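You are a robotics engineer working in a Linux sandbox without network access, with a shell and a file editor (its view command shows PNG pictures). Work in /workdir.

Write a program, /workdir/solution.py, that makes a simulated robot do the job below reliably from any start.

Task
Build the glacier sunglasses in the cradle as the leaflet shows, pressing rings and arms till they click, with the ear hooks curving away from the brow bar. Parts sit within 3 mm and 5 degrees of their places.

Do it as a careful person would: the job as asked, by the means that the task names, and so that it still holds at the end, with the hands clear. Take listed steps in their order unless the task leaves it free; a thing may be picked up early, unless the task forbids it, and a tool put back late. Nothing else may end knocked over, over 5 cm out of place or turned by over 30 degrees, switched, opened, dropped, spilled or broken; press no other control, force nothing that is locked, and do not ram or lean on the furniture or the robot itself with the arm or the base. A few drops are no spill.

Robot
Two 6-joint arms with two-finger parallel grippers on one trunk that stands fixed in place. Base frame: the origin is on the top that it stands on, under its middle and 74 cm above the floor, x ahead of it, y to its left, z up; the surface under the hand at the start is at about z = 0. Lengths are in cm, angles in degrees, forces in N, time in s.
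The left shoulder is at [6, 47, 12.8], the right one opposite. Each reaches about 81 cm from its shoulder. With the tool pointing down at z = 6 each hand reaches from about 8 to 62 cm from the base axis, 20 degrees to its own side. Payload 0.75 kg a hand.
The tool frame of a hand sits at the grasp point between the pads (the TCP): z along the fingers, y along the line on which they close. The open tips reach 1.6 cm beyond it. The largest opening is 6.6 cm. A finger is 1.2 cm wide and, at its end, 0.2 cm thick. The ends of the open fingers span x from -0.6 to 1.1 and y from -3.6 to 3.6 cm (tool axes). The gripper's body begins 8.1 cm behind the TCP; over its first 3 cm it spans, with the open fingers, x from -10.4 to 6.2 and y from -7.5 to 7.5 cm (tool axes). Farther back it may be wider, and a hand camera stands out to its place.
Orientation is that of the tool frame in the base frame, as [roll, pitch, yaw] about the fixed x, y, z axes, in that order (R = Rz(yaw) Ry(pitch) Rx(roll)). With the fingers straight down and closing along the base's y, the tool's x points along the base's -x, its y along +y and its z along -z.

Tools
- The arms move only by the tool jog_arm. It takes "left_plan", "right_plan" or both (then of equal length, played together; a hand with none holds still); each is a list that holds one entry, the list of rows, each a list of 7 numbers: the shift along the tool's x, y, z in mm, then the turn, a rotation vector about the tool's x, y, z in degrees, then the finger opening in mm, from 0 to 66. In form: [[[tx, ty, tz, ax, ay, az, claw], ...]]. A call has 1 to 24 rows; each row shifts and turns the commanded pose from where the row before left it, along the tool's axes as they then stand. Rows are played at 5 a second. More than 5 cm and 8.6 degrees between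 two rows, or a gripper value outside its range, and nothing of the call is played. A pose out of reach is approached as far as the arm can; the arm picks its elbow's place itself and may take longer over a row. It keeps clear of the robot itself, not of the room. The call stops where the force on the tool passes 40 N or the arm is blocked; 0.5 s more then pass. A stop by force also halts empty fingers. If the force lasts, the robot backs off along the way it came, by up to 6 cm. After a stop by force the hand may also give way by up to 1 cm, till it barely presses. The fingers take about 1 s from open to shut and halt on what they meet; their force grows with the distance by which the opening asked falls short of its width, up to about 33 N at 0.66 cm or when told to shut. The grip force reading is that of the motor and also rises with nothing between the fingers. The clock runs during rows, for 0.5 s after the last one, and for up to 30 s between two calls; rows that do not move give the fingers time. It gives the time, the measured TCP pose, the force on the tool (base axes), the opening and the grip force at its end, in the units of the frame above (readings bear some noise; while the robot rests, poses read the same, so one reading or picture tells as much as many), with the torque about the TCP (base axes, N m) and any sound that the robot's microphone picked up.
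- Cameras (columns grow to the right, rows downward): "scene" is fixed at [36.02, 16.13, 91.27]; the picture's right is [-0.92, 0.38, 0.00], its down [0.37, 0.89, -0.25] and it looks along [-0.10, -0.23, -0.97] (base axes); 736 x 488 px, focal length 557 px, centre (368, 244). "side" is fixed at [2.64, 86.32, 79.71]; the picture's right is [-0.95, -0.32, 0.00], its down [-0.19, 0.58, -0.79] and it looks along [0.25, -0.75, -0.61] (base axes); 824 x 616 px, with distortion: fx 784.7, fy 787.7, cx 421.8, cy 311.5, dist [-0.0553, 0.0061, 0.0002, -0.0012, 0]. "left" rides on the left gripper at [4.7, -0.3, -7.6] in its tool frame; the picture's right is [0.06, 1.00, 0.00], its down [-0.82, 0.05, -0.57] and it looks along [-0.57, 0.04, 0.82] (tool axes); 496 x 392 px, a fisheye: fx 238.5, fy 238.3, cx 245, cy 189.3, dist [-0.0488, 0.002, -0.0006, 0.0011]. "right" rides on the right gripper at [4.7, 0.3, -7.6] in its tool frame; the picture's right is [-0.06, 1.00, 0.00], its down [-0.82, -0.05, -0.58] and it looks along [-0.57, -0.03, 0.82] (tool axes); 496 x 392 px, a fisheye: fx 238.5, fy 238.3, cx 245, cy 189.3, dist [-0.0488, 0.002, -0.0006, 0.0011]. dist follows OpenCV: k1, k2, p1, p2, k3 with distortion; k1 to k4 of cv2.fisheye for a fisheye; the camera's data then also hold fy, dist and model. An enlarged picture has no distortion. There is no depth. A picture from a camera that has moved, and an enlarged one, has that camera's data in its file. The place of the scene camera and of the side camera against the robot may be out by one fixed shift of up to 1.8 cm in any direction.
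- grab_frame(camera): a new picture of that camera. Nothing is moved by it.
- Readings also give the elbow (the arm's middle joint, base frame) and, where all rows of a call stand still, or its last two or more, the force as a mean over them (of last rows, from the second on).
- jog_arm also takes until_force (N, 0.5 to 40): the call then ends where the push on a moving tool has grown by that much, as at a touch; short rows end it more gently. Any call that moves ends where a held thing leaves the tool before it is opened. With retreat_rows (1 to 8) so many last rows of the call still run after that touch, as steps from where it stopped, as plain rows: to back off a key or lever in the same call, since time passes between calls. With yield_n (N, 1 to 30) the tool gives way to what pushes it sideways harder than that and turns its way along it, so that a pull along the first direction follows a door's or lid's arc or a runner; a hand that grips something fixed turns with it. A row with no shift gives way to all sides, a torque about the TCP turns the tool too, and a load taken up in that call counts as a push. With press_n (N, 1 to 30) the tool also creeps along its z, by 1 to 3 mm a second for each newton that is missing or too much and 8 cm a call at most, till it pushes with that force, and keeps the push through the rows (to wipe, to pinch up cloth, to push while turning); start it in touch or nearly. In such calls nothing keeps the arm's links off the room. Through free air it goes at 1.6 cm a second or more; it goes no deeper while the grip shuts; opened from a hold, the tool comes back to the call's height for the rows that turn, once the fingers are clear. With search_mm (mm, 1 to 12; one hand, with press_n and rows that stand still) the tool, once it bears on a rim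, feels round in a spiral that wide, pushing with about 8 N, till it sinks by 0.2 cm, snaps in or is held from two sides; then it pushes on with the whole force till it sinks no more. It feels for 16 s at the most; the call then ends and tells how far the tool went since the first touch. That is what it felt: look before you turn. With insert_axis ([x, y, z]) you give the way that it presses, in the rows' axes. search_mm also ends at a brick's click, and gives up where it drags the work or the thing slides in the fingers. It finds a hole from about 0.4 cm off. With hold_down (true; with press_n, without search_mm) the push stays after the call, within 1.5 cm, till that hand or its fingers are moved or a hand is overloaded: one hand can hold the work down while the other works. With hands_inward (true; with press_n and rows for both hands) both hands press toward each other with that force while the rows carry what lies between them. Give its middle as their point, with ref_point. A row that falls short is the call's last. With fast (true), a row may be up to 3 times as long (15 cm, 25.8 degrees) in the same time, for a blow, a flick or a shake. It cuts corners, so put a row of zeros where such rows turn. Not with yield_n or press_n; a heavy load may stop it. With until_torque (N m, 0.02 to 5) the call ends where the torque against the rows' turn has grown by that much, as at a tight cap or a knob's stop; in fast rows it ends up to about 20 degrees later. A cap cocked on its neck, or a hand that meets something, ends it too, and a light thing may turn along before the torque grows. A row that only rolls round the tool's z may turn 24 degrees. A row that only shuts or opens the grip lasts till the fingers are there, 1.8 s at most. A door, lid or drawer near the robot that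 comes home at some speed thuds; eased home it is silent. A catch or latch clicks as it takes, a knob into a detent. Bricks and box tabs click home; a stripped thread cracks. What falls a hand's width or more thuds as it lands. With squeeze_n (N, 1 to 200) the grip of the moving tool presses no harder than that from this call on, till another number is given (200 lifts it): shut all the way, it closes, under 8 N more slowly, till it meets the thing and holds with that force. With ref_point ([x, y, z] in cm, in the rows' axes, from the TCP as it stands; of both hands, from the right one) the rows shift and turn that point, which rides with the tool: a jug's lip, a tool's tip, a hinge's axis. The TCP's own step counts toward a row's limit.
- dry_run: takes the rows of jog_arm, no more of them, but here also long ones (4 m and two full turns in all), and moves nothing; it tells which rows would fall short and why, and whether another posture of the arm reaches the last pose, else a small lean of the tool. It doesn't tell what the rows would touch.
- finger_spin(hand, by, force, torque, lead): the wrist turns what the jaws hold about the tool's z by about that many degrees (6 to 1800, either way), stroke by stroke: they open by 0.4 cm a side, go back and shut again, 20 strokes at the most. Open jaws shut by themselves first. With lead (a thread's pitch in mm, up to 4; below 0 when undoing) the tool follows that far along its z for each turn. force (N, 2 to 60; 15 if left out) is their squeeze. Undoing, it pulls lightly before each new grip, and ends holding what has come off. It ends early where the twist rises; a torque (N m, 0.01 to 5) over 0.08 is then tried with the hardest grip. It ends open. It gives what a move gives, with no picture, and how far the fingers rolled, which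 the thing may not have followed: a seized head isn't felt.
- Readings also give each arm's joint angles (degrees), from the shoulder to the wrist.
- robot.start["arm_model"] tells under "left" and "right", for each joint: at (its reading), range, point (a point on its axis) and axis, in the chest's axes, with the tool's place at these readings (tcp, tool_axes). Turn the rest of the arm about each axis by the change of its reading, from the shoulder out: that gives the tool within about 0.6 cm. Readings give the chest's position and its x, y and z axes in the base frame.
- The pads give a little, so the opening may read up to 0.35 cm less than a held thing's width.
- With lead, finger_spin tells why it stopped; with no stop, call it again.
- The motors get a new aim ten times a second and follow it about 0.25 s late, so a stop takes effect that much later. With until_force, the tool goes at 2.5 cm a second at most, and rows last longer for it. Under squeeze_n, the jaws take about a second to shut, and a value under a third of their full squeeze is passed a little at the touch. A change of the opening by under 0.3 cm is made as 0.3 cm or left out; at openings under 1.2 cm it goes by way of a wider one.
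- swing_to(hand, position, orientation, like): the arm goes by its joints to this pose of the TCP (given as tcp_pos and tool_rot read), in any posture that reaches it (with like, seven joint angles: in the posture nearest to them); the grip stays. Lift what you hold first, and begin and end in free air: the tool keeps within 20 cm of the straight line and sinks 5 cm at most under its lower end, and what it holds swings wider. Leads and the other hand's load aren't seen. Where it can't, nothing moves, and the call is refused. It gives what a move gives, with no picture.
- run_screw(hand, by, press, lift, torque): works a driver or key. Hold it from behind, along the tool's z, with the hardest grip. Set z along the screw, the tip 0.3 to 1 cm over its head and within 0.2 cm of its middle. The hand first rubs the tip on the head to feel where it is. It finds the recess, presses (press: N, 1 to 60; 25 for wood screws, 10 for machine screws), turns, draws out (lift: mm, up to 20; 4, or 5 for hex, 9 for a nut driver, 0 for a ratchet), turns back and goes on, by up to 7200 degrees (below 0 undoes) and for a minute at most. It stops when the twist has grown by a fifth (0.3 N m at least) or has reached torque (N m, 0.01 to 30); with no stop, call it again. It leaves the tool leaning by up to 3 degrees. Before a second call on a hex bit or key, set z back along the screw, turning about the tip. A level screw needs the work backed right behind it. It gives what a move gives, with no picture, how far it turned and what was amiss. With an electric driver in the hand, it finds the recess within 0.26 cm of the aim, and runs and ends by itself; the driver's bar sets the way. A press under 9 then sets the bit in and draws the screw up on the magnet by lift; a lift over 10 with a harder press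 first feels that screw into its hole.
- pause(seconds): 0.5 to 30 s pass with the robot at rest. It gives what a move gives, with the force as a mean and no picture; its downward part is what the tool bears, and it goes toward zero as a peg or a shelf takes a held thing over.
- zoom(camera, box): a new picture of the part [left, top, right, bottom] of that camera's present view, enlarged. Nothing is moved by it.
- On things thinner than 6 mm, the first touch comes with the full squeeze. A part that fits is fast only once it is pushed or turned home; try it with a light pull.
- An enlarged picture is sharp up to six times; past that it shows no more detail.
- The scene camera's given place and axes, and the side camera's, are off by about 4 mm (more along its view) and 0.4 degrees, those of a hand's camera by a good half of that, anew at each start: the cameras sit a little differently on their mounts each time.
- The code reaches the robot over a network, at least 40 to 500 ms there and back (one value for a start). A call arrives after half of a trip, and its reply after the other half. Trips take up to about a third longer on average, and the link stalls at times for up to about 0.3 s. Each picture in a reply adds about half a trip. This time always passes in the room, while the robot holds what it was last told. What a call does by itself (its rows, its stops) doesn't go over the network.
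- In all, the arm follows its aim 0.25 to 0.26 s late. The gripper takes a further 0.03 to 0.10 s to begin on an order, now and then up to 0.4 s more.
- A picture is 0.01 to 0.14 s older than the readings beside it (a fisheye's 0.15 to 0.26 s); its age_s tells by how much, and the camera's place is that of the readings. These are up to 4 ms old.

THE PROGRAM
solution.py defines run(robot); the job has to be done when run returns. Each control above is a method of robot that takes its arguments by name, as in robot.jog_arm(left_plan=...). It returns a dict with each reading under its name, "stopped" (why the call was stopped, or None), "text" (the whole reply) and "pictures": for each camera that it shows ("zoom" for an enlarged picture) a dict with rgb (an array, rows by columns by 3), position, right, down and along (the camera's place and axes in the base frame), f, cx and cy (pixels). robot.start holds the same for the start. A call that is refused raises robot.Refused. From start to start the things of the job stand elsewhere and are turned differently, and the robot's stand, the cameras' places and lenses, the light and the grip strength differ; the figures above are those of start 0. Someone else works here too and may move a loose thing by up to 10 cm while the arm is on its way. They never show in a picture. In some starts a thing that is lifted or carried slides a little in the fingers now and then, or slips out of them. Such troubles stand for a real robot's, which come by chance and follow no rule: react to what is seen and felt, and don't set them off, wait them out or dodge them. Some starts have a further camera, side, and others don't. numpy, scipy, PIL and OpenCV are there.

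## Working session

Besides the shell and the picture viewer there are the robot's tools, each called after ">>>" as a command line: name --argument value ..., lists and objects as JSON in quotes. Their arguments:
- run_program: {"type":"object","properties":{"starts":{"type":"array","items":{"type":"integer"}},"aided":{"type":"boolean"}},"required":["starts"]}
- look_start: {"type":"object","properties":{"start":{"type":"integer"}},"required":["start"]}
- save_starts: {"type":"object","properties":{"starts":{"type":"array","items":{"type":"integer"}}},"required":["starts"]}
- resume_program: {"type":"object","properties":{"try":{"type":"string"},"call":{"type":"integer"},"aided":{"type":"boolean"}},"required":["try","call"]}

Start 0 reads:
t: 0.0
left_tcp_pos: [27.13, 9.87, 28.15]
left_tool_rot: [179.3, -0.4, 179.7]
left_ft_force: [-0.1, 0.1, 0.1]
left_moment: [0.03, 0.02, 0.03]
left_grip_width: 6.59
left_grip_force: 0.2
left_joint angles: [60.4, 16.4, 0.0, 57.7, 0.0, 106.8, 60.0]
left_elbow: [13.0, 34.71, 39.9]
right_tcp_pos: [33.42, -11.42, 26.13]
right_tool_rot: [-179.2, -0.5, -179.8]
right_ft_force: [-0.3, 0.9, -0.8]
right_moment: [0.04, 0.01, -0.01]
right_grip_width: 6.59
right_grip_force: 0.1
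right_joint angles: [52.4, 20.6, 0.0, 55.3, 0.0, 105.0, 52.2]
right_elbow: [15.8, -34.2, 38.8]
chest position: [-0.01, -0.03, 12.82]
chest axes: [[1.0, 0.0, 0.0], [0.0, 1.0, 0.0], [0.0, 0.0, 1.0]]
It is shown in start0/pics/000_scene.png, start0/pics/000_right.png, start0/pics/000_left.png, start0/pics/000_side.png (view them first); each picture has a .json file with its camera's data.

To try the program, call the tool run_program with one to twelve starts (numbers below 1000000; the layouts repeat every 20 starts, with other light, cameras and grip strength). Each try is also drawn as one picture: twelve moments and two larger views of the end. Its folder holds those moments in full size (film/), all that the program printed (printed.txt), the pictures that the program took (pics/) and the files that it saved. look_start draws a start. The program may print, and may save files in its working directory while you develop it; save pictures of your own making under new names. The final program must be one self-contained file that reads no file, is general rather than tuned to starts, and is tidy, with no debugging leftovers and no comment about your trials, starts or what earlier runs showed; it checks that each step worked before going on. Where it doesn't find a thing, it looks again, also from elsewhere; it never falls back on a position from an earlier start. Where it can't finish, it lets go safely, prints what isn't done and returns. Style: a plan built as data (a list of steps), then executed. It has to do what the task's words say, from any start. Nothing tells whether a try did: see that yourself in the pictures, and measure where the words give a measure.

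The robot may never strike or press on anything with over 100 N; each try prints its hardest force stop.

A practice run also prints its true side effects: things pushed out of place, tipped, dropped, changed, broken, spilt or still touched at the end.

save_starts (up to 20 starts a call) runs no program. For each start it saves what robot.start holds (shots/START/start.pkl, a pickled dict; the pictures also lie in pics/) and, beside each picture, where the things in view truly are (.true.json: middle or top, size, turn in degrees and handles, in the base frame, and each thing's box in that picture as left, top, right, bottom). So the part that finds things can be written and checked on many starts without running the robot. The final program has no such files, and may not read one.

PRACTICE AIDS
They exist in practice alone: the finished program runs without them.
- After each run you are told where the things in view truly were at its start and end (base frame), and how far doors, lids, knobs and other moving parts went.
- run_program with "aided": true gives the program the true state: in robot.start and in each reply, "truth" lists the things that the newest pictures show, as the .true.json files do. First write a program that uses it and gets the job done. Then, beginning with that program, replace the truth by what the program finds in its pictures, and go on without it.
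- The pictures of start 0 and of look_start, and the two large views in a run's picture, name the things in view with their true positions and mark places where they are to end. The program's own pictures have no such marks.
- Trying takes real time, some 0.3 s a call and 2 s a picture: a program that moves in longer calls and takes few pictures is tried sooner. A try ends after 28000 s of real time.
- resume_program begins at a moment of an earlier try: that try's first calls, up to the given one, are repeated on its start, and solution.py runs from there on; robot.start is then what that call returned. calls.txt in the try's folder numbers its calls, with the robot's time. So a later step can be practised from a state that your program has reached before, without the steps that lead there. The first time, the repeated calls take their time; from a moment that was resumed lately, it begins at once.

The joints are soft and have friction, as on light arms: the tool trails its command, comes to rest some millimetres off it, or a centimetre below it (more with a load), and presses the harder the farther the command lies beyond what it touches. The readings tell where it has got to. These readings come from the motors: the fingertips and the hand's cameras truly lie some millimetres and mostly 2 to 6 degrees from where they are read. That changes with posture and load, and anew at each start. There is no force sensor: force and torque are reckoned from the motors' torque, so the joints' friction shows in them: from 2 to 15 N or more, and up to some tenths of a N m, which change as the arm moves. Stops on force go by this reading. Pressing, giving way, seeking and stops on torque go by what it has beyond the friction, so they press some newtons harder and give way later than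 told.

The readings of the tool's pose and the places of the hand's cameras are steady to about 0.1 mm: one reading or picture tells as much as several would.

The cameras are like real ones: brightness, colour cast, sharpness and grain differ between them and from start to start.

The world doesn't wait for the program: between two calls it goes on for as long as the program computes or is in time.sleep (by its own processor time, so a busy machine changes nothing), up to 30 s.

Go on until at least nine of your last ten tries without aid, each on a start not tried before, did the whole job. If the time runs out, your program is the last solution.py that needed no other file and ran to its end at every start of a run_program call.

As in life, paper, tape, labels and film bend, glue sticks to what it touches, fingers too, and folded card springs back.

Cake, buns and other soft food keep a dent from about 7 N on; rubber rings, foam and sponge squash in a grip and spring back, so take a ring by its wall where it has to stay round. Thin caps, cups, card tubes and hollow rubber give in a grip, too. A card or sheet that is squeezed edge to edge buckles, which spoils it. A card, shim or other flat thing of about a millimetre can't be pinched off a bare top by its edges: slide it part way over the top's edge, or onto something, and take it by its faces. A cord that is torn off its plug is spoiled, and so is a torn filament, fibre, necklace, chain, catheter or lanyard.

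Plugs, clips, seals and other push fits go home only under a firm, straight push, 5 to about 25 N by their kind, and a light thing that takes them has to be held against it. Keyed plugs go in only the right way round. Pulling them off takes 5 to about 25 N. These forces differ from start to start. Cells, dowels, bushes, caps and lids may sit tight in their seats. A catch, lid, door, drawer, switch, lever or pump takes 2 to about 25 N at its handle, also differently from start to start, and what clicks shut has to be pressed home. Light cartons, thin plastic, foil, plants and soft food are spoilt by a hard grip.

```bash
cd /workdir; ls -laR . | head -50; for f in start0/pics/*.json; do echo $f; cat $f; echo; done; nproc; free -g; python3 -c "import cv2, numpy, scipy; print(cv2.__version__, numpy.__version__, scipy.__version__)"; pip list 2>/dev/null
```

```text
.:
total 16
drwxr-xr-x  4 agent agent 4096 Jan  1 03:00 .
drwxr-xr-x 22 root  root  4096 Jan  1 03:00 ..
drwxr-xr-x  2 agent agent 4096 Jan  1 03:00 pics
drwxr-xr-x  3 agent agent 4096 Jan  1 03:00 start0

./pics:
total 8
drwxr-xr-x 2 agent agent 4096 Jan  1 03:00 .
drwxr-xr-x 4 agent agent 4096 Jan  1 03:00 ..

./start0:
total 12
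drwxr-xr-x 3 agent agent 4096 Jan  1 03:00 .
drwxr-xr-x 4 agent agent 4096 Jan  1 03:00 ..
drwxr-xr-x 2 agent agent 4096 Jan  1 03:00 pics

./start0/pics:
total 1728
drwxr-xr-x 2 agent agent   4096 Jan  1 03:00 .
drwxr-xr-x 3 agent agent   4096 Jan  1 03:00 ..
-rw-r--r-- 1 agent agent    268 Jan  1  1970 000_left.json
-rw-r--r-- 1 agent agent 241859 Jan  1  1970 000_left.png
-rw-r--r-- 1 agent agent    273 Jan  1  1970 000_right.json
-rw-r--r-- 1 agent agent 273559 Jan  1  1970 000_right.png
-rw-r--r-- 1 agent agent    195 Jan  1  1970 000_scene.json
-rw-r--r-- 1 agent agent 588564 Jan  1  1970 000_scene.png
-rw-r--r-- 1 agent agent    273 Jan  1  1970 000_side.json
-rw-r--r-- 1 agent agent 631107 Jan  1  1970 000_side.png
start0/pics/000_left.json
{"position": [22.38, 9.5, 35.72], "right": [-0.0545, 0.9984, 0.014], "down": [0.8209, 0.0368, 0.5698], "along": [0.5684, 0.0426, -0.8217], "f": 238.5, "cx": 245.0, "cy": 189.3, "fy": 238.3, "dist": [-0.0488, 0.002, -0.0006, 0.0011], "model": "fisheye", "age_s": 0.258}
start0/pics/000_right.json
{"position": [28.62, -11.13, 33.81], "right": [0.057, 0.9983, -0.0134], "down": [0.8216, -0.0392, 0.5688], "along": [0.5673, -0.0435, -0.8223], "f": 238.5, "cx": 245.0, "cy": 189.3, "fy": 238.3, "dist": [-0.0488, 0.002, -0.0006, 0.0011], "model": "fisheye", "age_s": 0.255}
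start0/pics/000_scene.json
{"position": [36.02, 16.13, 91.27], "right": [-0.9229, 0.3849, 0.0], "down": [0.3726, 0.8935, -0.2506], "along": [-0.0965, -0.2313, -0.9681], "f": 556.6, "cx": 368.0, "cy": 244.0, "age_s": 0.044}
start0/pics/000_side.json
{"position": [2.64, 86.32, 79.71], "right": [-0.9486, -0.3164, 0.0], "down": [-0.1921, 0.5761, -0.7945], "along": [0.2514, -0.7537, -0.6073], "f": 784.7, "cx": 421.8, "cy": 311.5, "fy": 787.7, "dist": [-0.0553, 0.0061, 0.0002, -0.0012, 0], "model": "radial", "age_s": 0.04}
2
               total        used        free      shared  buff/cache   available
Mem:               3           0           3           0           0           3
Swap:              0           0           0
4.12.0 2.3.5 1.16.1
```

View /workdir/start0/pics/000_scene.png

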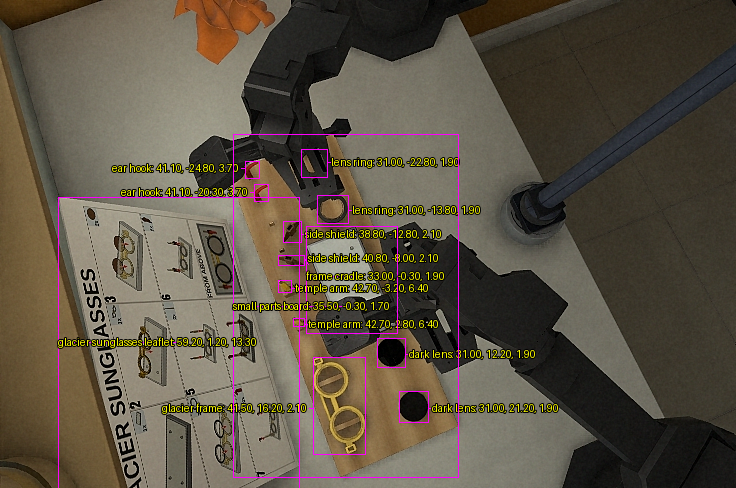

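View /workdir/start0/pics/000_right.png

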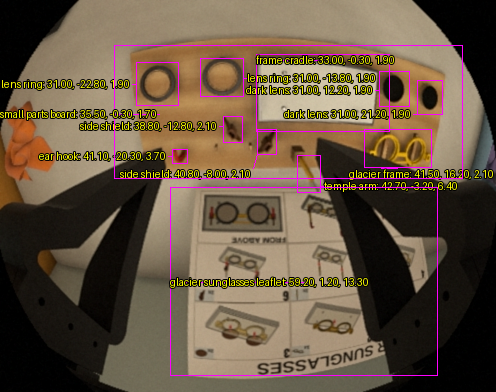

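View /workdir/start0/pics/000_left.png

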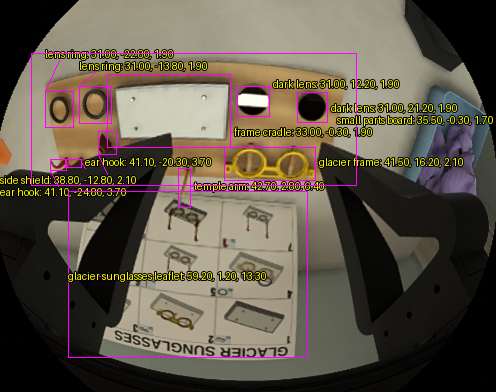

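View /workdir/start0/pics/000_side.png

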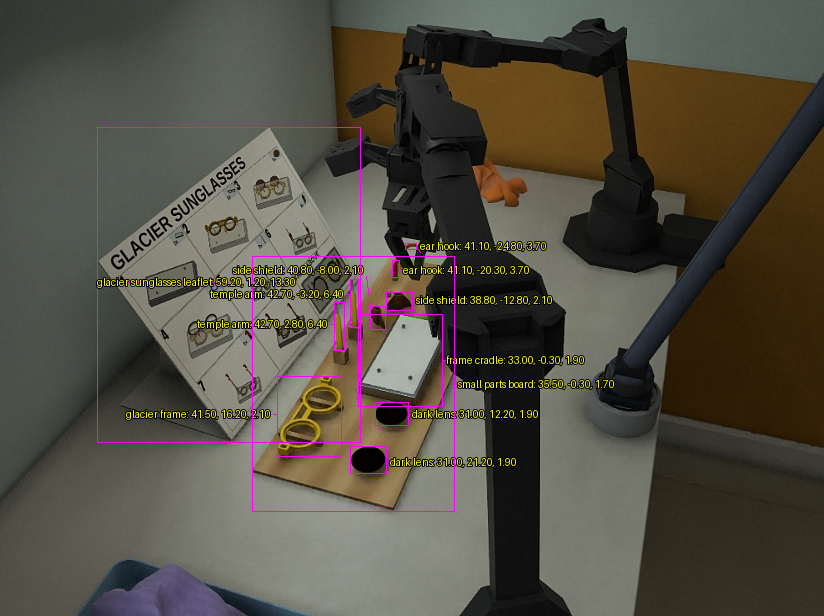

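>>> save_starts --starts '[0,1,2,3,4,5,6,7,8,9,10,11,12,13,14,15,16,17,18,19]'

```text
shots/0: start.pkl, pics/000_scene.true.json, pics/000_right.true.json, pics/000_left.true.json, pics/000_side.true.json
shots/1: start.pkl, pics/000_scene.true.json, pics/000_right.true.json, pics/000_left.true.json, pics/000_side.true.json
shots/2: start.pkl, pics/000_scene.true.json, pics/000_right.true.json, pics/000_left.true.json, pics/000_side.true.json
shots/3: start.pkl, pics/000_scene.true.json, pics/000_right.true.json, pics/000_left.true.json, pics/000_side.true.json
shots/4: start.pkl, pics/000_scene.true.json, pics/000_right.true.json, pics/000_left.true.json, pics/000_side.true.json
shots/5: start.pkl, pics/000_scene.true.json, pics/000_right.true.json, pics/000_left.true.json, pics/000_side.true.json
shots/6: start.pkl, pics/000_scene.true.json, pics/000_right.true.json, pics/000_left.true.json, pics/000_side.true.json
shots/7: start.pkl, pics/000_scene.true.json, pics/000_right.true.json, pics/000_left.true.json, pics/000_side.true.json
shots/8: start.pkl, pics/000_scene.true.json, pics/000_right.true.json, pics/000_left.true.json, pics/000_side.true.json
shots/9: start.pkl, pics/000_scene.true.json, pics/000_right.true.json, pics/000_left.true.json, pics/000_side.true.json
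shots/10: start.pkl, pics/000_scene.true.json, pics/000_right.true.json, pics/000_left.true.json, pics/000_side.true.json
shots/11: start.pkl, pics/000_scene.true.json, pics/000_right.true.json, pics/000_left.true.json, pics/000_side.true.json
shots/12: start.pkl, pics/000_scene.true.json, pics/000_right.true.json, pics/000_left.true.json, pics/000_side.true.json
shots/13: start.pkl, pics/000_scene.true.json, pics/000_right.true.json, pics/000_left.true.json, pics/000_side.true.json
shots/14: start.pkl, pics/000_scene.true.json, pics/000_right.true.json, pics/000_left.true.json, pics/000_side.true.json
shots/15: start.pkl, pics/000_scene.true.json, pics/000_right.true.json, pics/000_left.true.json, pics/000_side.true.json
shots/16: start.pkl, pics/000_scene.true.json, pics/000_right.true.json, pics/000_left.true.json, pics/000_side.true.json
shots/17: start.pkl, pics/000_scene.true.json, pics/000_right.true.json, pics/000_left.true.json, pics/000_side.true.json
shots/18: start.pkl, pics/000_scene.true.json, pics/000_right.true.json, pics/000_left.true.json, pics/000_side.true.json
shots/19: start.pkl, pics/000_scene.true.json, pics/000_right.true.json, pics/000_left.true.json, pics/000_side.true.json
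```

```bash
cd /workdir; ls -R shots/0; cat shots/0/pics/000_scene.true.json; echo; python3 -c "
import pickle
d=pickle.load(open('shots/0/start.pkl','rb'))
for k,v in d.items():
    if k=='pictures':
        for c,p in v.items():
            print(c,{a:(b.shape if a=='rgb' else b) for a,b in p.items()})
    else: print(k,repr(v))
"
```

```text
shots/0:
pics
start.pkl

shots/0/pics:
000_left.json
000_left.png
000_left.true.json
000_right.json
000_right.png
000_right.true.json
000_scene.json
000_scene.png
000_scene.true.json
000_side.json
000_side.png
000_side.true.json
{"time_s": 0.0, "things": [{"name": "glacier frame", "centre": [41.5, 16.2, 2.1], "size": [15.1, 5.5, 1.2], "yaw": -90.0, "tilt": 0, "foot_top_z": [1.5, 2.7], "box": [313, 357, 365, 454]}, {"name": "dark lens", "centre": [31.0, 21.2, 1.9], "size": [4.6, 4.6, 0.2], "yaw": -90.0, "tilt": 0, "foot_top_z": [1.8, 2.0], "box": [399, 391, 428, 422]}, {"name": "side shield", "centre": [40.8, -8.0, 2.1], "size": [0.9, 4.5, 3.0], "yaw": -126.0, "tilt": 0, "foot_top_z": [0.6, 3.6], "box": [278, 255, 304, 265]}, {"name": "ear hook", "centre": [41.1, -20.3, 3.7], "size": [0.7, 2.7, 4.5], "yaw": -90.0, "tilt": 2, "foot_top_z": [1.4, 6.0], "box": [254, 184, 268, 201]}, {"name": "dark lens", "centre": [31.0, 12.2, 1.9], "size": [4.6, 4.6, 0.2], "yaw": -90.0, "tilt": 0, "foot_top_z": [1.8, 2.0], "box": [377, 338, 405, 367]}, {"name": "side shield", "centre": [38.8, -12.8, 2.1], "size": [0.9, 4.5, 3.0], "yaw": 121.0, "tilt": 0, "foot_top_z": [0.6, 3.6], "box": [283, 221, 301, 242]}, {"name": "ear hook", "centre": [41.1, -24.8, 3.7], "size": [0.7, 2.7, 4.5], "yaw": -90.0, "tilt": 2, "foot_top_z": [1.4, 6.0], "box": [245, 161, 259, 178]}, {"name": "lens ring", "centre": [31.0, -13.8, 1.9], "size": [5.3, 5.2, 0.5], "yaw": -90.0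, "tilt": 0, "foot_top_z": [1.6, 2.1], "box": [317, 195, 348, 223]}, {"name": "temple arm", "centre": [42.7, 2.8, 6.4], "size": [0.4, 0.9, 11.5], "yaw": -90.0, "tilt": 1, "foot_top_z": [0.6, 12.1], "box": [293, 318, 304, 326]}, {"name": "lens ring", "centre": [31.0, -22.8, 1.9], "size": [5.3, 5.2, 0.5], "yaw": -90.0, "tilt": 0, "foot_top_z": [1.6, 2.1], "box": [301, 149, 327, 177]}, {"name": "temple arm", "centre": [42.7, -3.2, 6.4], "size": [0.4, 0.9, 11.5], "yaw": -90.0, "tilt": 1, "foot_top_z": [0.6, 12.1], "box": [278, 280, 291, 292]}, {"name": "frame cradle", "centre": [33.0, -0.3, 1.9], "size": [18.0, 9.0, 2.6], "yaw": -90.0, "tilt": 0, "foot_top_z": [0.6, 3.2], "box": [306, 226, 397, 333]}, {"name": "small parts board", "centre": [35.5, -0.3, 1.7], "size": [54.0, 20.0, 3.4], "yaw": -90.0, "tilt": 0, "foot_top_z": [0.0, 3.4], "box": [233, 134, 458, 477]}, {"name": "glacier sunglasses leaflet", "centre": [59.2, 1.2, 13.3], "size": [42.0, 19.3, 26.5], "yaw": -93.0, "tilt": 0, "foot_top_z": [0.0, 26.5], "box": [58, 197, 299, 488]}]}
stopped None
text 't: 0.0\nleft_tcp_pos: [27.13, 9.87, 28.15]\nleft_tool_rot: [179.3, -0.4, 179.7]\nleft_ft_force: [-0.1, 0.1, 0.1]\nleft_moment: [0.03, 0.02, 0.03]\nleft_grip_width: 6.59\nleft_grip_force: 0.2\nleft_joint angles: [60.4, 16.4, 0.0, 57.7, 0.0, 106.8, 60.0]\nleft_elbow: [13.0, 34.71, 39.9]\nright_tcp_pos: [33.42, -11.42, 26.13]\nright_tool_rot: [-179.2, -0.5, -179.8]\nright_ft_force: [-0.3, 0.9, -0.8]\nright_moment: [0.04, 0.01, -0.01]\nright_grip_width: 6.59\nright_grip_force: 0.1\nright_joint angles: [52.4, 20.6, 0.0, 55.3, 0.0, 105.0, 52.2]\nright_elbow: [15.8, -34.2, 38.8]\nchest position: [-0.01, -0.03, 12.82]\nchest axes: [[1.0, 0.0, 0.0], [0.0, 1.0, 0.0], [0.0, 0.0, 1.0]]'
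t 0.0
left_tcp_pos [27.13, 9.87, 28.15]
left_tool_rot [179.3, -0.4, 179.7]
left_ft_force [-0.1, 0.1, 0.1]
left_moment [0.03, 0.02, 0.03]
left_grip_width 6.59
left_grip_force 0.2
left_joint angles [60.4, 16.4, 0.0, 57.7, 0.0, 106.8, 60.0]
left_elbow [13.0, 34.71, 39.9]
right_tcp_pos [33.42, -11.42, 26.13]
right_tool_rot [-179.2, -0.5, -179.8]
right_ft_force [-0.3, 0.9, -0.8]
right_moment [0.04, 0.01, -0.01]
right_grip_width 6.59
right_grip_force 0.1
right_joint angles [52.4, 20.6, 0.0, 55.3, 0.0, 105.0, 52.2]
right_elbow [15.8, -34.2, 38.8]
chest position [-0.01, -0.03, 12.82]
chest axes [[1.0, 0.0, 0.0], [0.0, 1.0, 0.0], [0.0, 0.0, 1.0]]
scene {'position': array([36.02, 16.13, 91.27]), 'right': array([-0.9229,  0.3849,  0.    ]), 'down': array([ 0.3726,  0.8935, -0.2506]), 'along': array([-0.0965, -0.2313, -0.9681]), 'f': 556.6, 'cx': 368.0, 'cy': 244.0, 'age_s': 0.044, 'rgb': (488, 736, 3)}
right {'position': array([ 28.62, -11.13,  33.81]), 'right': array([ 0.057 ,  0.9983, -0.0134]), 'down': array([ 0.8216, -0.0392,  0.5688]), 'along': array([ 0.5673, -0.0435, -0.8223]), 'f': 238.5, 'cx': 245.0, 'cy': 189.3, 'fy': 238.3, 'dist': array([-0.0488,  0.002 , -0.0006,  0.0011]), 'model': 'fisheye', 'age_s': 0.255, 'rgb': (392, 496, 3)}
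left {'position': array([22.38,  9.5 , 35.72]), 'right': array([-0.0545,  0.9984,  0.014 ]), 'down': array([0.8209, 0.0368, 0.5698]), 'along': array([ 0.5684,  0.0426, -0.8217]), 'f': 238.5, 'cx': 245.0, 'cy': 189.3, 'fy': 238.3, 'dist': array([-0.0488,  0.002 , -0.0006,  0.0011]), 'model': 'fisheye', 'age_s': 0.258, 'rgb': (392, 496, 3)}
side {'position': array([ 2.64, 86.32, 79.71]), 'right': array([-0.9486, -0.3164,  0.    ]), 'down': array([-0.1921,  0.5761, -0.7945]), 'along': array([ 0.2514, -0.7537, -0.6073]), 'f': 784.7, 'cx': 421.8, 'cy': 311.5, 'fy': 787.7, 'dist': array([-0.0553,  0.0061,  0.0002, -0.0012,  0.    ]), 'model': 'radial', 'age_s': 0.04, 'rgb': (616, 824, 3)}
arm_model {'left': {'at': [60.37, 16.4, 0.0, 57.7, 0.04, 106.78, 60.05], 'range': [[-175.0, 175.0], [-104.0, 70.0], [0.0, 0.0], [2.0, 178.0], [-175.0, 175.0], [-105.0, 126.0], [-175.0, 175.0]], 'point': [[6.0, 47.0, -4.8], [6.0, 47.0, 0.0], [6.0, 47.0, 0.0], [13.01, 34.67, 27.1], [22.52, 17.95, 32.58], [27.28, 9.6, 35.32], [27.19, 9.73, 24.85]], 'axis': [[0.0, 0.0, -1.0], [0.8692, 0.4945, 0.0], [0.0, 0.0, 0.0], [0.8692, 0.4945, 0.0], [-0.4756, 0.8359, -0.2739], [0.8693, 0.4943, -0.0006], [0.0081, -0.0131, 0.9999]], 'slides': [False, False, False, False, False, False, False], 'tcp': [27.12, 9.86, 15.35], 'tool_axes': [[-1.0, 0.0049, 0.0074], [0.005, 0.9999, 0.013], [-0.0073, 0.0131, -0.9999]]}, 'right': {'at': [52.42, 20.63, 0.0, 55.27, -0.05, 105.05, 52.17], 'range': [[-175.0, 175.0], [-104.0, 70.0], [0.0, 0.0], [2.0, 178.0], [-175.0, 175.0], [-105.0, 126.0], [-175.0, 175.0]], 'point': [[6.0, -47.0, -4.8], [6.0, -47.0, 0.0], [6.0, -47.0, 0.0], [15.84, -34.21, 25.98], [27.67, -18.83, 30.86], [33.59, -11.15, 33.29], [33.49, -11.29, 22.82]], 'axis': [[0.0, 0.0, 1.0], [-0.7925, 0.6098, 0.0], [0.0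, 0.0, 0.0], [-0.7925, 0.6098, 0.0], [0.5914, 0.7687, 0.2437], [-0.7924, 0.61, -0.0008], [-0.0094, -0.0135, -0.9999]], 'slides': [False, False, False, False, False, False, False], 'tcp': [33.41, -11.42, 13.32], 'tool_axes': [[-1.0, -0.0033, 0.0086], [-0.0034, 0.9999, -0.0135], [-0.0086, -0.0135, -0.9999]]}}
```

```bash
cd /workdir; python3 -c "
import json,pickle
for s in range(20):
    d=pickle.load(open(f'shots/{s}/start.pkl','rb'))
    T={}
    for c in ['scene','side','left','right']:
        try: t=json.load(open(f'shots/{s}/pics/000_{c}.true.json'))
        except Exception as e: continue
        for th in t['things']:
            T[(th['name'],tuple(th['centre']))]=th
    print('== start',s, list(d['pictures']), d['left_tcp_pos'],d['right_tcp_pos'], d['pictures']['scene']['position'], d['arm_model']['left']['point'][0], d['chest position'])
    for k in sorted(T): print('   ',k[0],k[1],T[k]['size'],T[k]['yaw'],T[k]['tilt'])
"
```

```text
== start 0 ['scene', 'right', 'left', 'side'] [27.13, 9.87, 28.15] [33.42, -11.42, 26.13] [36.02 16.13 91.27] [6.0, 47.0, -4.8] [-0.01, -0.03, 12.82]
    dark lens (31.0, 12.2, 1.9) [4.6, 4.6, 0.2] -90.0 0
    dark lens (31.0, 21.2, 1.9) [4.6, 4.6, 0.2] -90.0 0
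    ear hook (41.1, -24.8, 3.7) [0.7, 2.7, 4.5] -90.0 2
    ear hook (41.1, -20.3, 3.7) [0.7, 2.7, 4.5] -90.0 2
    frame cradle (33.0, -0.3, 1.9) [18.0, 9.0, 2.6] -90.0 0
    glacier frame (41.5, 16.2, 2.1) [15.1, 5.5, 1.2] -90.0 0
    glacier sunglasses leaflet (59.2, 1.2, 13.3) [42.0, 19.3, 26.5] -93.0 0
    lens ring (31.0, -22.8, 1.9) [5.3, 5.2, 0.5] -90.0 0
    lens ring (31.0, -13.8, 1.9) [5.3, 5.2, 0.5] -90.0 0
    side shield (38.8, -12.8, 2.1) [0.9, 4.5, 3.0] 121.0 0
    side shield (40.8, -8.0, 2.1) [0.9, 4.5, 3.0] -126.0 0
    small parts board (35.5, -0.3, 1.7) [54.0, 20.0, 3.4] -90.0 0
    temple arm (42.7, -3.2, 6.4) [0.4, 0.9, 11.5] -90.0 1
    temple arm (42.7, 2.8, 6.4) [0.4, 0.9, 11.5] -90.0 1
== start 1 ['scene', 'right', 'left', 'side'] [34.79, 23.09, 24.68] [33.81, -9.97, 22.08] [10.74 -0.47 93.01] [6.0, 47.0, -4.8] [0.02, 0.02, 12.8]
    dark lens (31.0, 17.2, 1.9) [4.6, 4.6, 0.2] -90.0 0
    dark lens (31.0, 26.2, 1.9) [4.6, 4.6, 0.2] -90.0 1
    ear hook (41.1, -19.8, 3.7) [0.7, 2.7, 4.5] -90.0 2
    ear hook (41.1, -15.3, 3.7) [0.7, 2.7, 4.5] -90.0 2
    frame cradle (33.0, 4.7, 1.9) [18.0, 9.0, 2.6] -90.0 0
    glacier frame (39.2, 21.7, 2.2) [15.1, 5.5, 1.2] -34.0 2
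    glacier sunglasses leaflet (59.6, 9.5, 13.3) [42.0, 19.3, 26.5] -91.0 0
    lens ring (31.0, -17.8, 1.9) [5.3, 5.2, 0.5] -90.0 0
    lens ring (31.0, -8.8, 1.9) [5.3, 5.2, 0.5] -90.0 0Traceback (most recent call last):
  File "<string>", line 12, in <module>
    for k in sorted(T): print('   ',k[0],k[1],T[k]['size'],T[k]['yaw'],T[k]['tilt'])
                                              ~~~~^^^^^^^^
KeyError: 'size'
```

```bash
cd /workdir; python3 -c "
import pickle,cv2,numpy as np
ims=[]
for s in range(20):
    d=pickle.load(open(f'shots/{s}/start.pkl','rb'))
    im=d['pictures']['scene']['rgb'][:,:,::-1]
    print(s,im.shape, d['pictures']['scene']['f'], d['pictures']['left']['rgb'].shape, d['pictures']['left']['f'])
    im=cv2.resize(im,(490,325)); cv2.putText(im,str(s),(5,20),0,0.7,(0,255,255),2)
    ims.append(im)
cv2.imwrite('pics/all_scene.png',np.vstack([np.hstack(ims[i*4:i*4+4]) for i in range(5)]))
"
```

```text
0 (488, 736, 3) 556.6 (392, 496, 3) 238.5
1 (488, 736, 3) 670.4 (392, 496, 3) 238.5
2 (488, 736, 3) 670.4 (392, 496, 3) 238.5
3 (488, 736, 3) 496.6 (392, 496, 3) 238.5
4 (488, 736, 3) 670.4 (392, 496, 3) 238.5
5 (488, 736, 3) 545.8 (392, 496, 3) 238.5
6 (488, 736, 3) 670.4 (392, 496, 3) 238.5
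7 (488, 736, 3) 659.6 (392, 496, 3) 238.5
8 (488, 736, 3) 579.0 (392, 496, 3) 238.5
9 (488, 736, 3) 670.4 (392, 496, 3) 238.5
10 (488, 736, 3) 670.4 (392, 496, 3) 238.5
11 (488, 736, 3) 670.4 (392, 496, 3) 238.5
12 (488, 736, 3) 670.4 (392, 496, 3) 238.5
13 (488, 736, 3) 328.0 (392, 496, 3) 238.5
14 (488, 736, 3) 645.8 (392, 496, 3) 238.5
15 (488, 736, 3) 670.4 (392, 496, 3) 238.5
16 (488, 736, 3) 670.4 (392, 496, 3) 238.5
17 (488, 736, 3) 644.0 (392, 496, 3) 238.5
18 (488, 736, 3) 670.4 (392, 496, 3) 238.5
19 (488, 736, 3) 560.4 (392, 496, 3) 238.5
```

```bash
cd /workdir; python3 -c "
import json,pickle
for s in range(20):
    d=pickle.load(open(f'shots/{s}/start.pkl','rb'))
    T={}
    for c in ['scene','side','left','right']:
        try: t=json.load(open(f'shots/{s}/pics/000_{c}.true.json'))
        except Exception as e: continue
        for th in t['things']:
            if 'size' in th: T[(th['name'],tuple(th['centre']))]=th
    print('== start',s, list(d['pictures']), d['left_tcp_pos'],d['right_tcp_pos'], d['pictures']['scene']['position'])
    print('   ', '; '.join(f\"{k[0].split()[-1]} {k[1][0]},{k[1][1]},{k[1][2]} y{T[k]['yaw']:.0f}\" for k in sorted(T)))
"
```

```text
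== start 0 ['scene', 'right', 'left', 'side'] [27.13, 9.87, 28.15] [33.42, -11.42, 26.13] [36.02 16.13 91.27]
    lens 31.0,12.2,1.9 y-90; lens 31.0,21.2,1.9 y-90; hook 41.1,-24.8,3.7 y-90; hook 41.1,-20.3,3.7 y-90; cradle 33.0,-0.3,1.9 y-90; frame 41.5,16.2,2.1 y-90; leaflet 59.2,1.2,13.3 y-93; ring 31.0,-22.8,1.9 y-90; ring 31.0,-13.8,1.9 y-90; shield 38.8,-12.8,2.1 y121; shield 40.8,-8.0,2.1 y-126; board 35.5,-0.3,1.7 y-90; arm 42.7,-3.2,6.4 y-90; arm 42.7,2.8,6.4 y-90
== start 1 ['scene', 'right', 'left', 'side'] [34.79, 23.09, 24.68] [33.81, -9.97, 22.08] [10.74 -0.47 93.01]
    lens 31.0,17.2,1.9 y-90; lens 31.0,26.2,1.9 y-90; hook 41.1,-19.8,3.7 y-90; hook 41.1,-15.3,3.7 y-90; cradle 33.0,4.7,1.9 y-90; frame 39.2,21.7,2.2 y-34; leaflet 59.6,9.5,13.3 y-91; ring 31.0,-17.8,1.9 y-90; ring 31.0,-8.8,1.9 y-90; shield 41.5,-10.3,2.1 y-90; shield 41.9,3.8,2.1 y92; board 35.5,4.7,1.7 y-90; arm 42.7,1.8,6.4 y-90; arm 42.7,7.8,6.4 y-90
== start 2 ['scene', 'right', 'left', 'side'] [33.16, 11.98, 22.05] [32.97, -12.61, 22.06] [ 27.67 -35.63 122.65]
    lens 31.0,12.2,1.9 y-90; lens 31.0,21.2,2.0 y-90; hook 41.1,-24.8,3.7 y-90; hook 41.1,-20.3,3.7 y-90; cradle 33.0,-0.3,1.9 y-90; frame 38.9,17.2,2.1 y-29; leaflet 59.0,-2.2,13.3 y-90; ring 31.0,-22.8,1.9 y-90; ring 31.0,-13.8,1.9 y-90; shield 39.9,-10.0,2.1 y12; shield 41.5,-15.3,2.1 y-90; board 35.5,-0.3,1.7 y-90; arm 42.7,-3.2,6.4 y-90; arm 42.7,2.8,6.4 y-90
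== start 3 ['scene', 'right', 'left', 'side'] [39.26, 30.66, 22.15] [34.65, -6.83, 22.02] [33.61 -3.74 93.44]
    lens 31.0,17.2,1.9 y-90; lens 31.0,26.2,1.9 y-90; hook 41.1,-19.8,3.7 y-90; hook 41.1,-15.3,3.7 y-90; cradle 33.0,4.7,1.9 y-90; frame 38.8,26.2,2.0 y90; leaflet 59.4,7.7,13.3 y-91; tray 36.0,62.5,2.5 y180; ring 31.0,-17.8,1.9 y-90; ring 31.0,-8.8,1.9 y-90; shield 44.7,-2.8,2.1 y-26; shield 47.6,11.3,0.5 y-39; board 35.5,4.7,1.7 y-90; arm 42.7,1.8,6.4 y-90; arm 42.7,7.8,6.4 y-90
== start 4 ['scene', 'right', 'left', 'side'] [36.21, 20.75, 22.07] [34.48, -7.68, 21.97] [ 7.72  2.62 90.91]
    lens 31.0,17.2,1.9 y-90; lens 31.0,26.2,1.9 y-90; hook 41.1,-19.8,3.7 y-90; hook 41.1,-15.3,3.7 y-90; cradle 33.0,4.7,1.9 y-90; frame 41.3,23.1,2.1 y-105; leaflet 59.8,1.8,13.3 y-87; ring 31.0,-17.8,1.9 y-90; ring 31.0,-8.8,1.9 y-90; shield 40.3,-9.0,2.1 y71; shield 46.6,-3.7,1.5 y-11; board 35.5,4.7,1.7 y-90; arm 42.7,1.8,6.4 y-90; arm 42.7,7.8,6.4 y-90
== start 5 ['scene', 'right', 'left', 'side'] [33.94, 9.34, 22.01] [30.97, -16.81, 26.13] [23.81 -3.71 93.47]
    lens 31.0,12.2,1.9 y-90; lens 31.0,21.2,1.9 y-90; hook 41.1,-24.8,3.7 y-90; hook 41.1,-20.3,3.7 y-90; cradle 33.0,-0.3,1.9 y-90; frame 41.5,16.2,2.1 y-90; leaflet 59.1,-0.8,13.3 y-91; ring 31.0,-22.8,1.9 y-90; ring 31.0,-13.8,1.9 y-90; shield 43.8,-14.3,2.1 y-174; shield 45.4,-6.7,2.1 y-126; board 35.5,-0.3,1.7 y-90; arm 42.7,-3.2,6.4 y-90; arm 42.7,2.8,6.4 y-90
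== start 6 ['scene', 'right', 'left', 'side'] [34.55, 6.93, 21.98] [37.09, -18.9, 22.12] [ 8.5  -0.76 92.81]
    lens 31.0,7.2,1.9 y-90; lens 31.0,16.2,1.9 y-90; hook 41.1,-29.8,3.7 y-90; hook 41.1,-25.3,3.7 y-90; cradle 33.0,-5.3,1.9 y-90; frame 40.5,16.5,1.9 y68; leaflet 59.3,-4.9,13.3 y-91; ring 31.0,-27.8,1.9 y-90; ring 31.0,-18.8,1.9 y-90; shield 40.7,-13.8,2.1 y150; shield 45.4,-20.7,2.1 y41; board 35.5,-5.3,1.7 y-90; arm 42.7,-8.2,6.4 y-90; arm 42.7,-2.2,6.4 y-90
== start 7 ['scene', 'right', 'left', 'side'] [33.29, 11.56, 25.33] [37.2, -18.75, 22.07] [ 8.83  2.8  90.56]
    lens 31.0,12.2,1.9 y-90; lens 31.0,21.2,1.9 y-90; hook 41.1,-24.8,3.7 y-90; hook 41.1,-20.3,3.7 y-90; cradle 33.0,-0.3,1.9 y-90; frame 38.5,18.7,2.1 y-56; leaflet 59.5,-0.9,13.3 y-92; ring 31.0,-22.8,1.9 y-90; ring 31.0,-13.8,1.9 y-90; shield 43.6,5.5,2.1 y-105; shield 47.5,-12.5,0.6 y60; board 35.5,-0.3,1.7 y-90; arm 42.7,-3.2,6.4 y-90; arm 42.7,2.8,6.4 y-90
== start 8 ['scene', 'right', 'left', 'side'] [33.23, 11.67, 22.01] [27.49, -8.8, 27.46] [ 35.54 -28.32  88.88]
    lens 31.0,12.2,1.9 y-90; lens 31.0,21.2,1.9 y-90; hook 41.1,-24.8,3.7 y-90; hook 41.1,-20.3,3.7 y-90; cradle 33.0,-0.3,1.9 y-90; frame 40.5,20.7,2.0 y-105; leaflet 58.9,4.4,13.3 y-90; ring 31.0,-22.8,1.9 y-90; ring 31.0,-13.8,1.9 y-90; shield 42.2,-12.6,2.1 y-109; shield 45.4,-3.2,2.1 y172; board 35.5,-0.3,1.7 y-90; arm 42.7,-3.2,6.4 y-90; arm 42.7,2.8,6.4 y-90
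== start 9 ['scene', 'right', 'left', 'side'] [35.47, 22.02, 22.11] [33.67, -10.47, 21.99] [-31.76  -0.31 155.89]
    lens 31.0,17.2,1.9 y-90; lens 31.0,26.2,1.9 y-90; hook 41.1,-19.8,3.7 y-90; hook 41.1,-15.3,3.7 y-90; cradle 33.0,4.7,1.9 y-90; frame 41.5,21.2,2.1 y-90; leaflet 59.0,1.2,13.3 y-88; ring 31.0,-17.8,1.9 y-90; ring 31.0,-8.8,1.9 y-90; shield 41.2,-2.5,2.1 y98; shield 41.5,-5.3,2.1 y-90; board 35.5,4.7,1.7 y-90; arm 42.7,1.8,6.4 y-90; arm 42.7,7.8,6.4 y-90
== start 10 ['scene', 'right', 'left', 'side'] [32.94, 12.56, 22.04] [33.24, -11.73, 22.05] [-13.18   3.73 121.37]
    lens 31.0,12.2,1.9 y-90; lens 31.0,21.2,1.9 y-90; hook 41.1,-24.8,3.7 y-90; hook 41.1,-20.3,3.7 y-90; cradle 33.0,-0.3,1.9 y-90; frame 41.5,16.2,2.1 y-90; leaflet 59.0,4.5,13.3 y-89; ring 31.0,-22.8,1.9 y-90; ring 31.0,-13.8,1.9 y-90; shield 39.4,-11.1,2.1 y178; shield 44.8,-16.8,2.1 y-12; board 35.5,-0.3,1.7 y-90; arm 42.7,-3.2,6.4 y-90; arm 42.7,2.8,6.4 y-90
== start 11 ['scene', 'right', 'left', 'side'] [33.36, 11.46, 25.4] [31.84, -15.05, 22.07] [ 29.06  39.91 122.76]
    lens 31.0,12.2,1.9 y-90; lens 31.0,21.2,1.9 y-90; hook 41.1,-24.8,3.7 y-90; hook 41.1,-20.3,3.7 y-90; cradle 33.0,-0.3,1.9 y-90; frame 42.4,21.7,1.9 y-95; leaflet 59.4,-1.8,13.3 y-89; ring 31.0,-22.8,1.9 y-90; ring 31.0,-13.8,1.9 y-90; shield 41.5,-10.3,2.1 y-90; shield 48.1,-9.4,0.5 y-107; board 35.5,-0.3,1.7 y-90; arm 42.7,-3.2,6.4 y-90; arm 42.7,2.8,6.4 y-90
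== start 12 ['scene', 'right', 'left', 'side'] [32.97, 12.46, 22.06] [37.15, -19.01, 22.09] [ 4.17  4.68 89.19]
    lens 31.0,12.2,1.9 y-90; lens 31.0,21.2,1.9 y-90; hook 41.1,-24.8,3.7 y-90; hook 41.1,-20.3,3.7 y-90; cradle 33.0,-0.3,1.9 y-90; frame 41.5,16.2,2.1 y-90; leaflet 59.4,-4.4,13.3 y-92; ring 31.0,-22.8,1.9 y-90; ring 31.0,-13.8,1.9 y-90; shield 39.8,-12.2,2.1 y-117; shield 45.4,-9.5,2.1 y-128; board 35.5,-0.3,1.7 y-90; arm 42.7,-3.2,6.4 y-90; arm 42.7,2.8,6.4 y-90
== start 13 ['scene', 'right', 'left', 'side'] [32.71, 13.25, 26.26] [33.24, -11.86, 22.02] [-8.2   1.   63.71]
    lens 31.0,12.2,1.9 y-90; lens 31.0,21.2,1.9 y-90; hook 41.1,-24.8,3.7 y-90; hook 41.1,-20.3,3.7 y-90; cradle 33.0,-0.3,1.9 y-90; frame 39.6,19.1,2.0 y-162; leaflet 59.5,1.1,13.3 y-88; ring 31.0,-22.8,1.9 y-90; ring 31.0,-13.8,1.9 y-90; shield 42.9,-8.6,2.1 y-99; shield 47.5,-15.6,0.5 y-97; board 35.5,-0.3,1.7 y-90; arm 42.7,-3.2,6.4 y-90; arm 42.7,2.8,6.4 y-90
== start 14 ['scene', 'right', 'left', 'side'] [32.49, 13.71, 22.06] [32.79, -13.01, 22.1] [43.17 65.53 55.77]
    lens 31.0,12.2,1.9 y-90; lens 31.0,21.2,1.9 y-90; hook 41.1,-24.8,3.7 y-90; hook 41.1,-20.3,3.7 y-90; cradle 33.0,-0.3,1.9 y-90; frame 41.6,18.9,2.1 y113; leaflet 59.6,5.1,13.3 y-93; ring 31.0,-22.8,1.9 y-90; ring 31.0,-13.8,1.9 y-90; shield 41.5,-15.3,2.1 y-90; shield 41.5,-10.3,2.1 y-90; board 35.5,-0.3,1.7 y-90; arm 42.7,-3.2,6.4 y-90; arm 42.7,2.8,6.4 y-90
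== start 15 ['scene', 'right', 'left', 'side'] [32.63, 13.42, 25.28] [32.05, -14.63, 24.42] [ 43.89 -43.23 119.63]
    lens 31.0,12.2,1.9 y-90; lens 31.0,21.2,1.9 y-90; hook 41.1,-24.8,3.7 y-90; hook 41.1,-20.3,3.7 y-90; cradle 33.0,-0.3,1.9 y-90; frame 41.5,16.2,2.1 y-90; leaflet 58.8,-2.3,13.3 y-86; ring 31.0,-22.8,1.9 y-90; ring 31.0,-13.8,1.9 y-90; shield 42.7,-7.5,2.1 y178; shield 44.2,-15.7,2.1 y143; board 35.5,-0.3,1.7 y-90; arm 42.7,-3.2,6.4 y-90; arm 42.7,2.8,6.4 y-90
== start 16 ['scene', 'right', 'left', 'side'] [32.2, 14.43, 25.18] [33.64, -10.58, 21.97] [ 29.16  39.97 123.84]
    lens 31.0,17.2,1.9 y-90; lens 31.0,26.2,1.9 y-90; hook 41.1,-19.8,3.7 y-90; hook 41.1,-15.3,3.7 y-90; cradle 33.0,4.7,1.9 y-90; frame 40.3,23.4,2.1 y61; leaflet 59.2,7.9,13.3 y-90; ring 31.0,-17.8,1.9 y-90; ring 31.0,-8.8,1.9 y-90; shield 43.1,-9.6,2.1 y100; shield 45.4,-2.3,2.1 y-155; board 35.5,4.7,1.7 y-90; arm 42.7,1.8,6.4 y-90; arm 42.7,7.8,6.4 y-90
== start 17 ['scene', 'right', 'left', 'side'] [31.77, 15.38, 27.51] [33.21, -11.8, 22.0] [ 4.23 15.36 88.7 ]
    lens 31.0,17.2,1.9 y-90; lens 31.0,26.2,1.9 y-90; hook 41.1,-19.8,3.7 y-90; hook 41.1,-15.3,3.7 y-90; cradle 33.0,4.7,1.9 y-90; frame 39.2,24.4,2.1 y-166; leaflet 58.5,4.7,13.3 y-90; ring 31.0,-17.8,1.9 y-90; ring 31.0,-8.8,1.9 y-90; shield 41.5,-10.3,2.1 y-90; shield 43.2,5.1,2.1 y-99; board 35.5,4.7,1.7 y-90; arm 42.7,1.8,6.4 y-90; arm 42.7,7.8,6.4 y-90
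== start 18 ['scene', 'right', 'left', 'side'] [33.63, 10.52, 22.04] [30.3, -18.1, 24.65] [ 36.03 -37.19 124.  ]
    lens 31.0,7.2,1.9 y-90; lens 31.0,16.2,1.9 y-90; hook 41.1,-29.8,3.7 y-90; hook 41.1,-25.3,3.7 y-90; cradle 33.0,-5.3,1.9 y-90; frame 41.5,11.2,2.1 y-90; leaflet 59.2,-1.2,13.3 y-92; ring 31.0,-27.8,1.9 y-90; ring 31.0,-18.8,1.9 y-90; shield 40.4,-13.0,2.1 y-177; shield 47.4,-13.3,0.6 y117; board 35.5,-5.3,1.7 y-90; arm 42.7,-8.2,6.4 y-90; arm 42.7,-2.2,6.4 y-90
== start 19 ['scene', 'right', 'left', 'side'] [36.29, 20.6, 22.12] [32.02, -14.78, 22.1] [ 7.15 10.62 91.15]
    lens 31.0,12.2,1.9 y-90; lens 31.0,21.2,1.9 y-90; hook 41.1,-24.8,3.7 y-90; hook 41.1,-20.3,3.7 y-90; cradle 33.0,-0.3,1.9 y-90; frame 38.9,21.4,1.9 y109; leaflet 59.0,-4.7,13.3 y-89; tray 36.0,57.5,2.5 y180; ring 31.0,-22.8,1.9 y-90; ring 31.0,-13.8,1.9 y-90; shield 44.9,8.7,2.1 y78; shield 47.5,-0.9,0.5 y2; board 35.5,-0.3,1.7 y-90; arm 42.7,-3.2,6.4 y-90; arm 42.7,2.8,6.4 y-90
```

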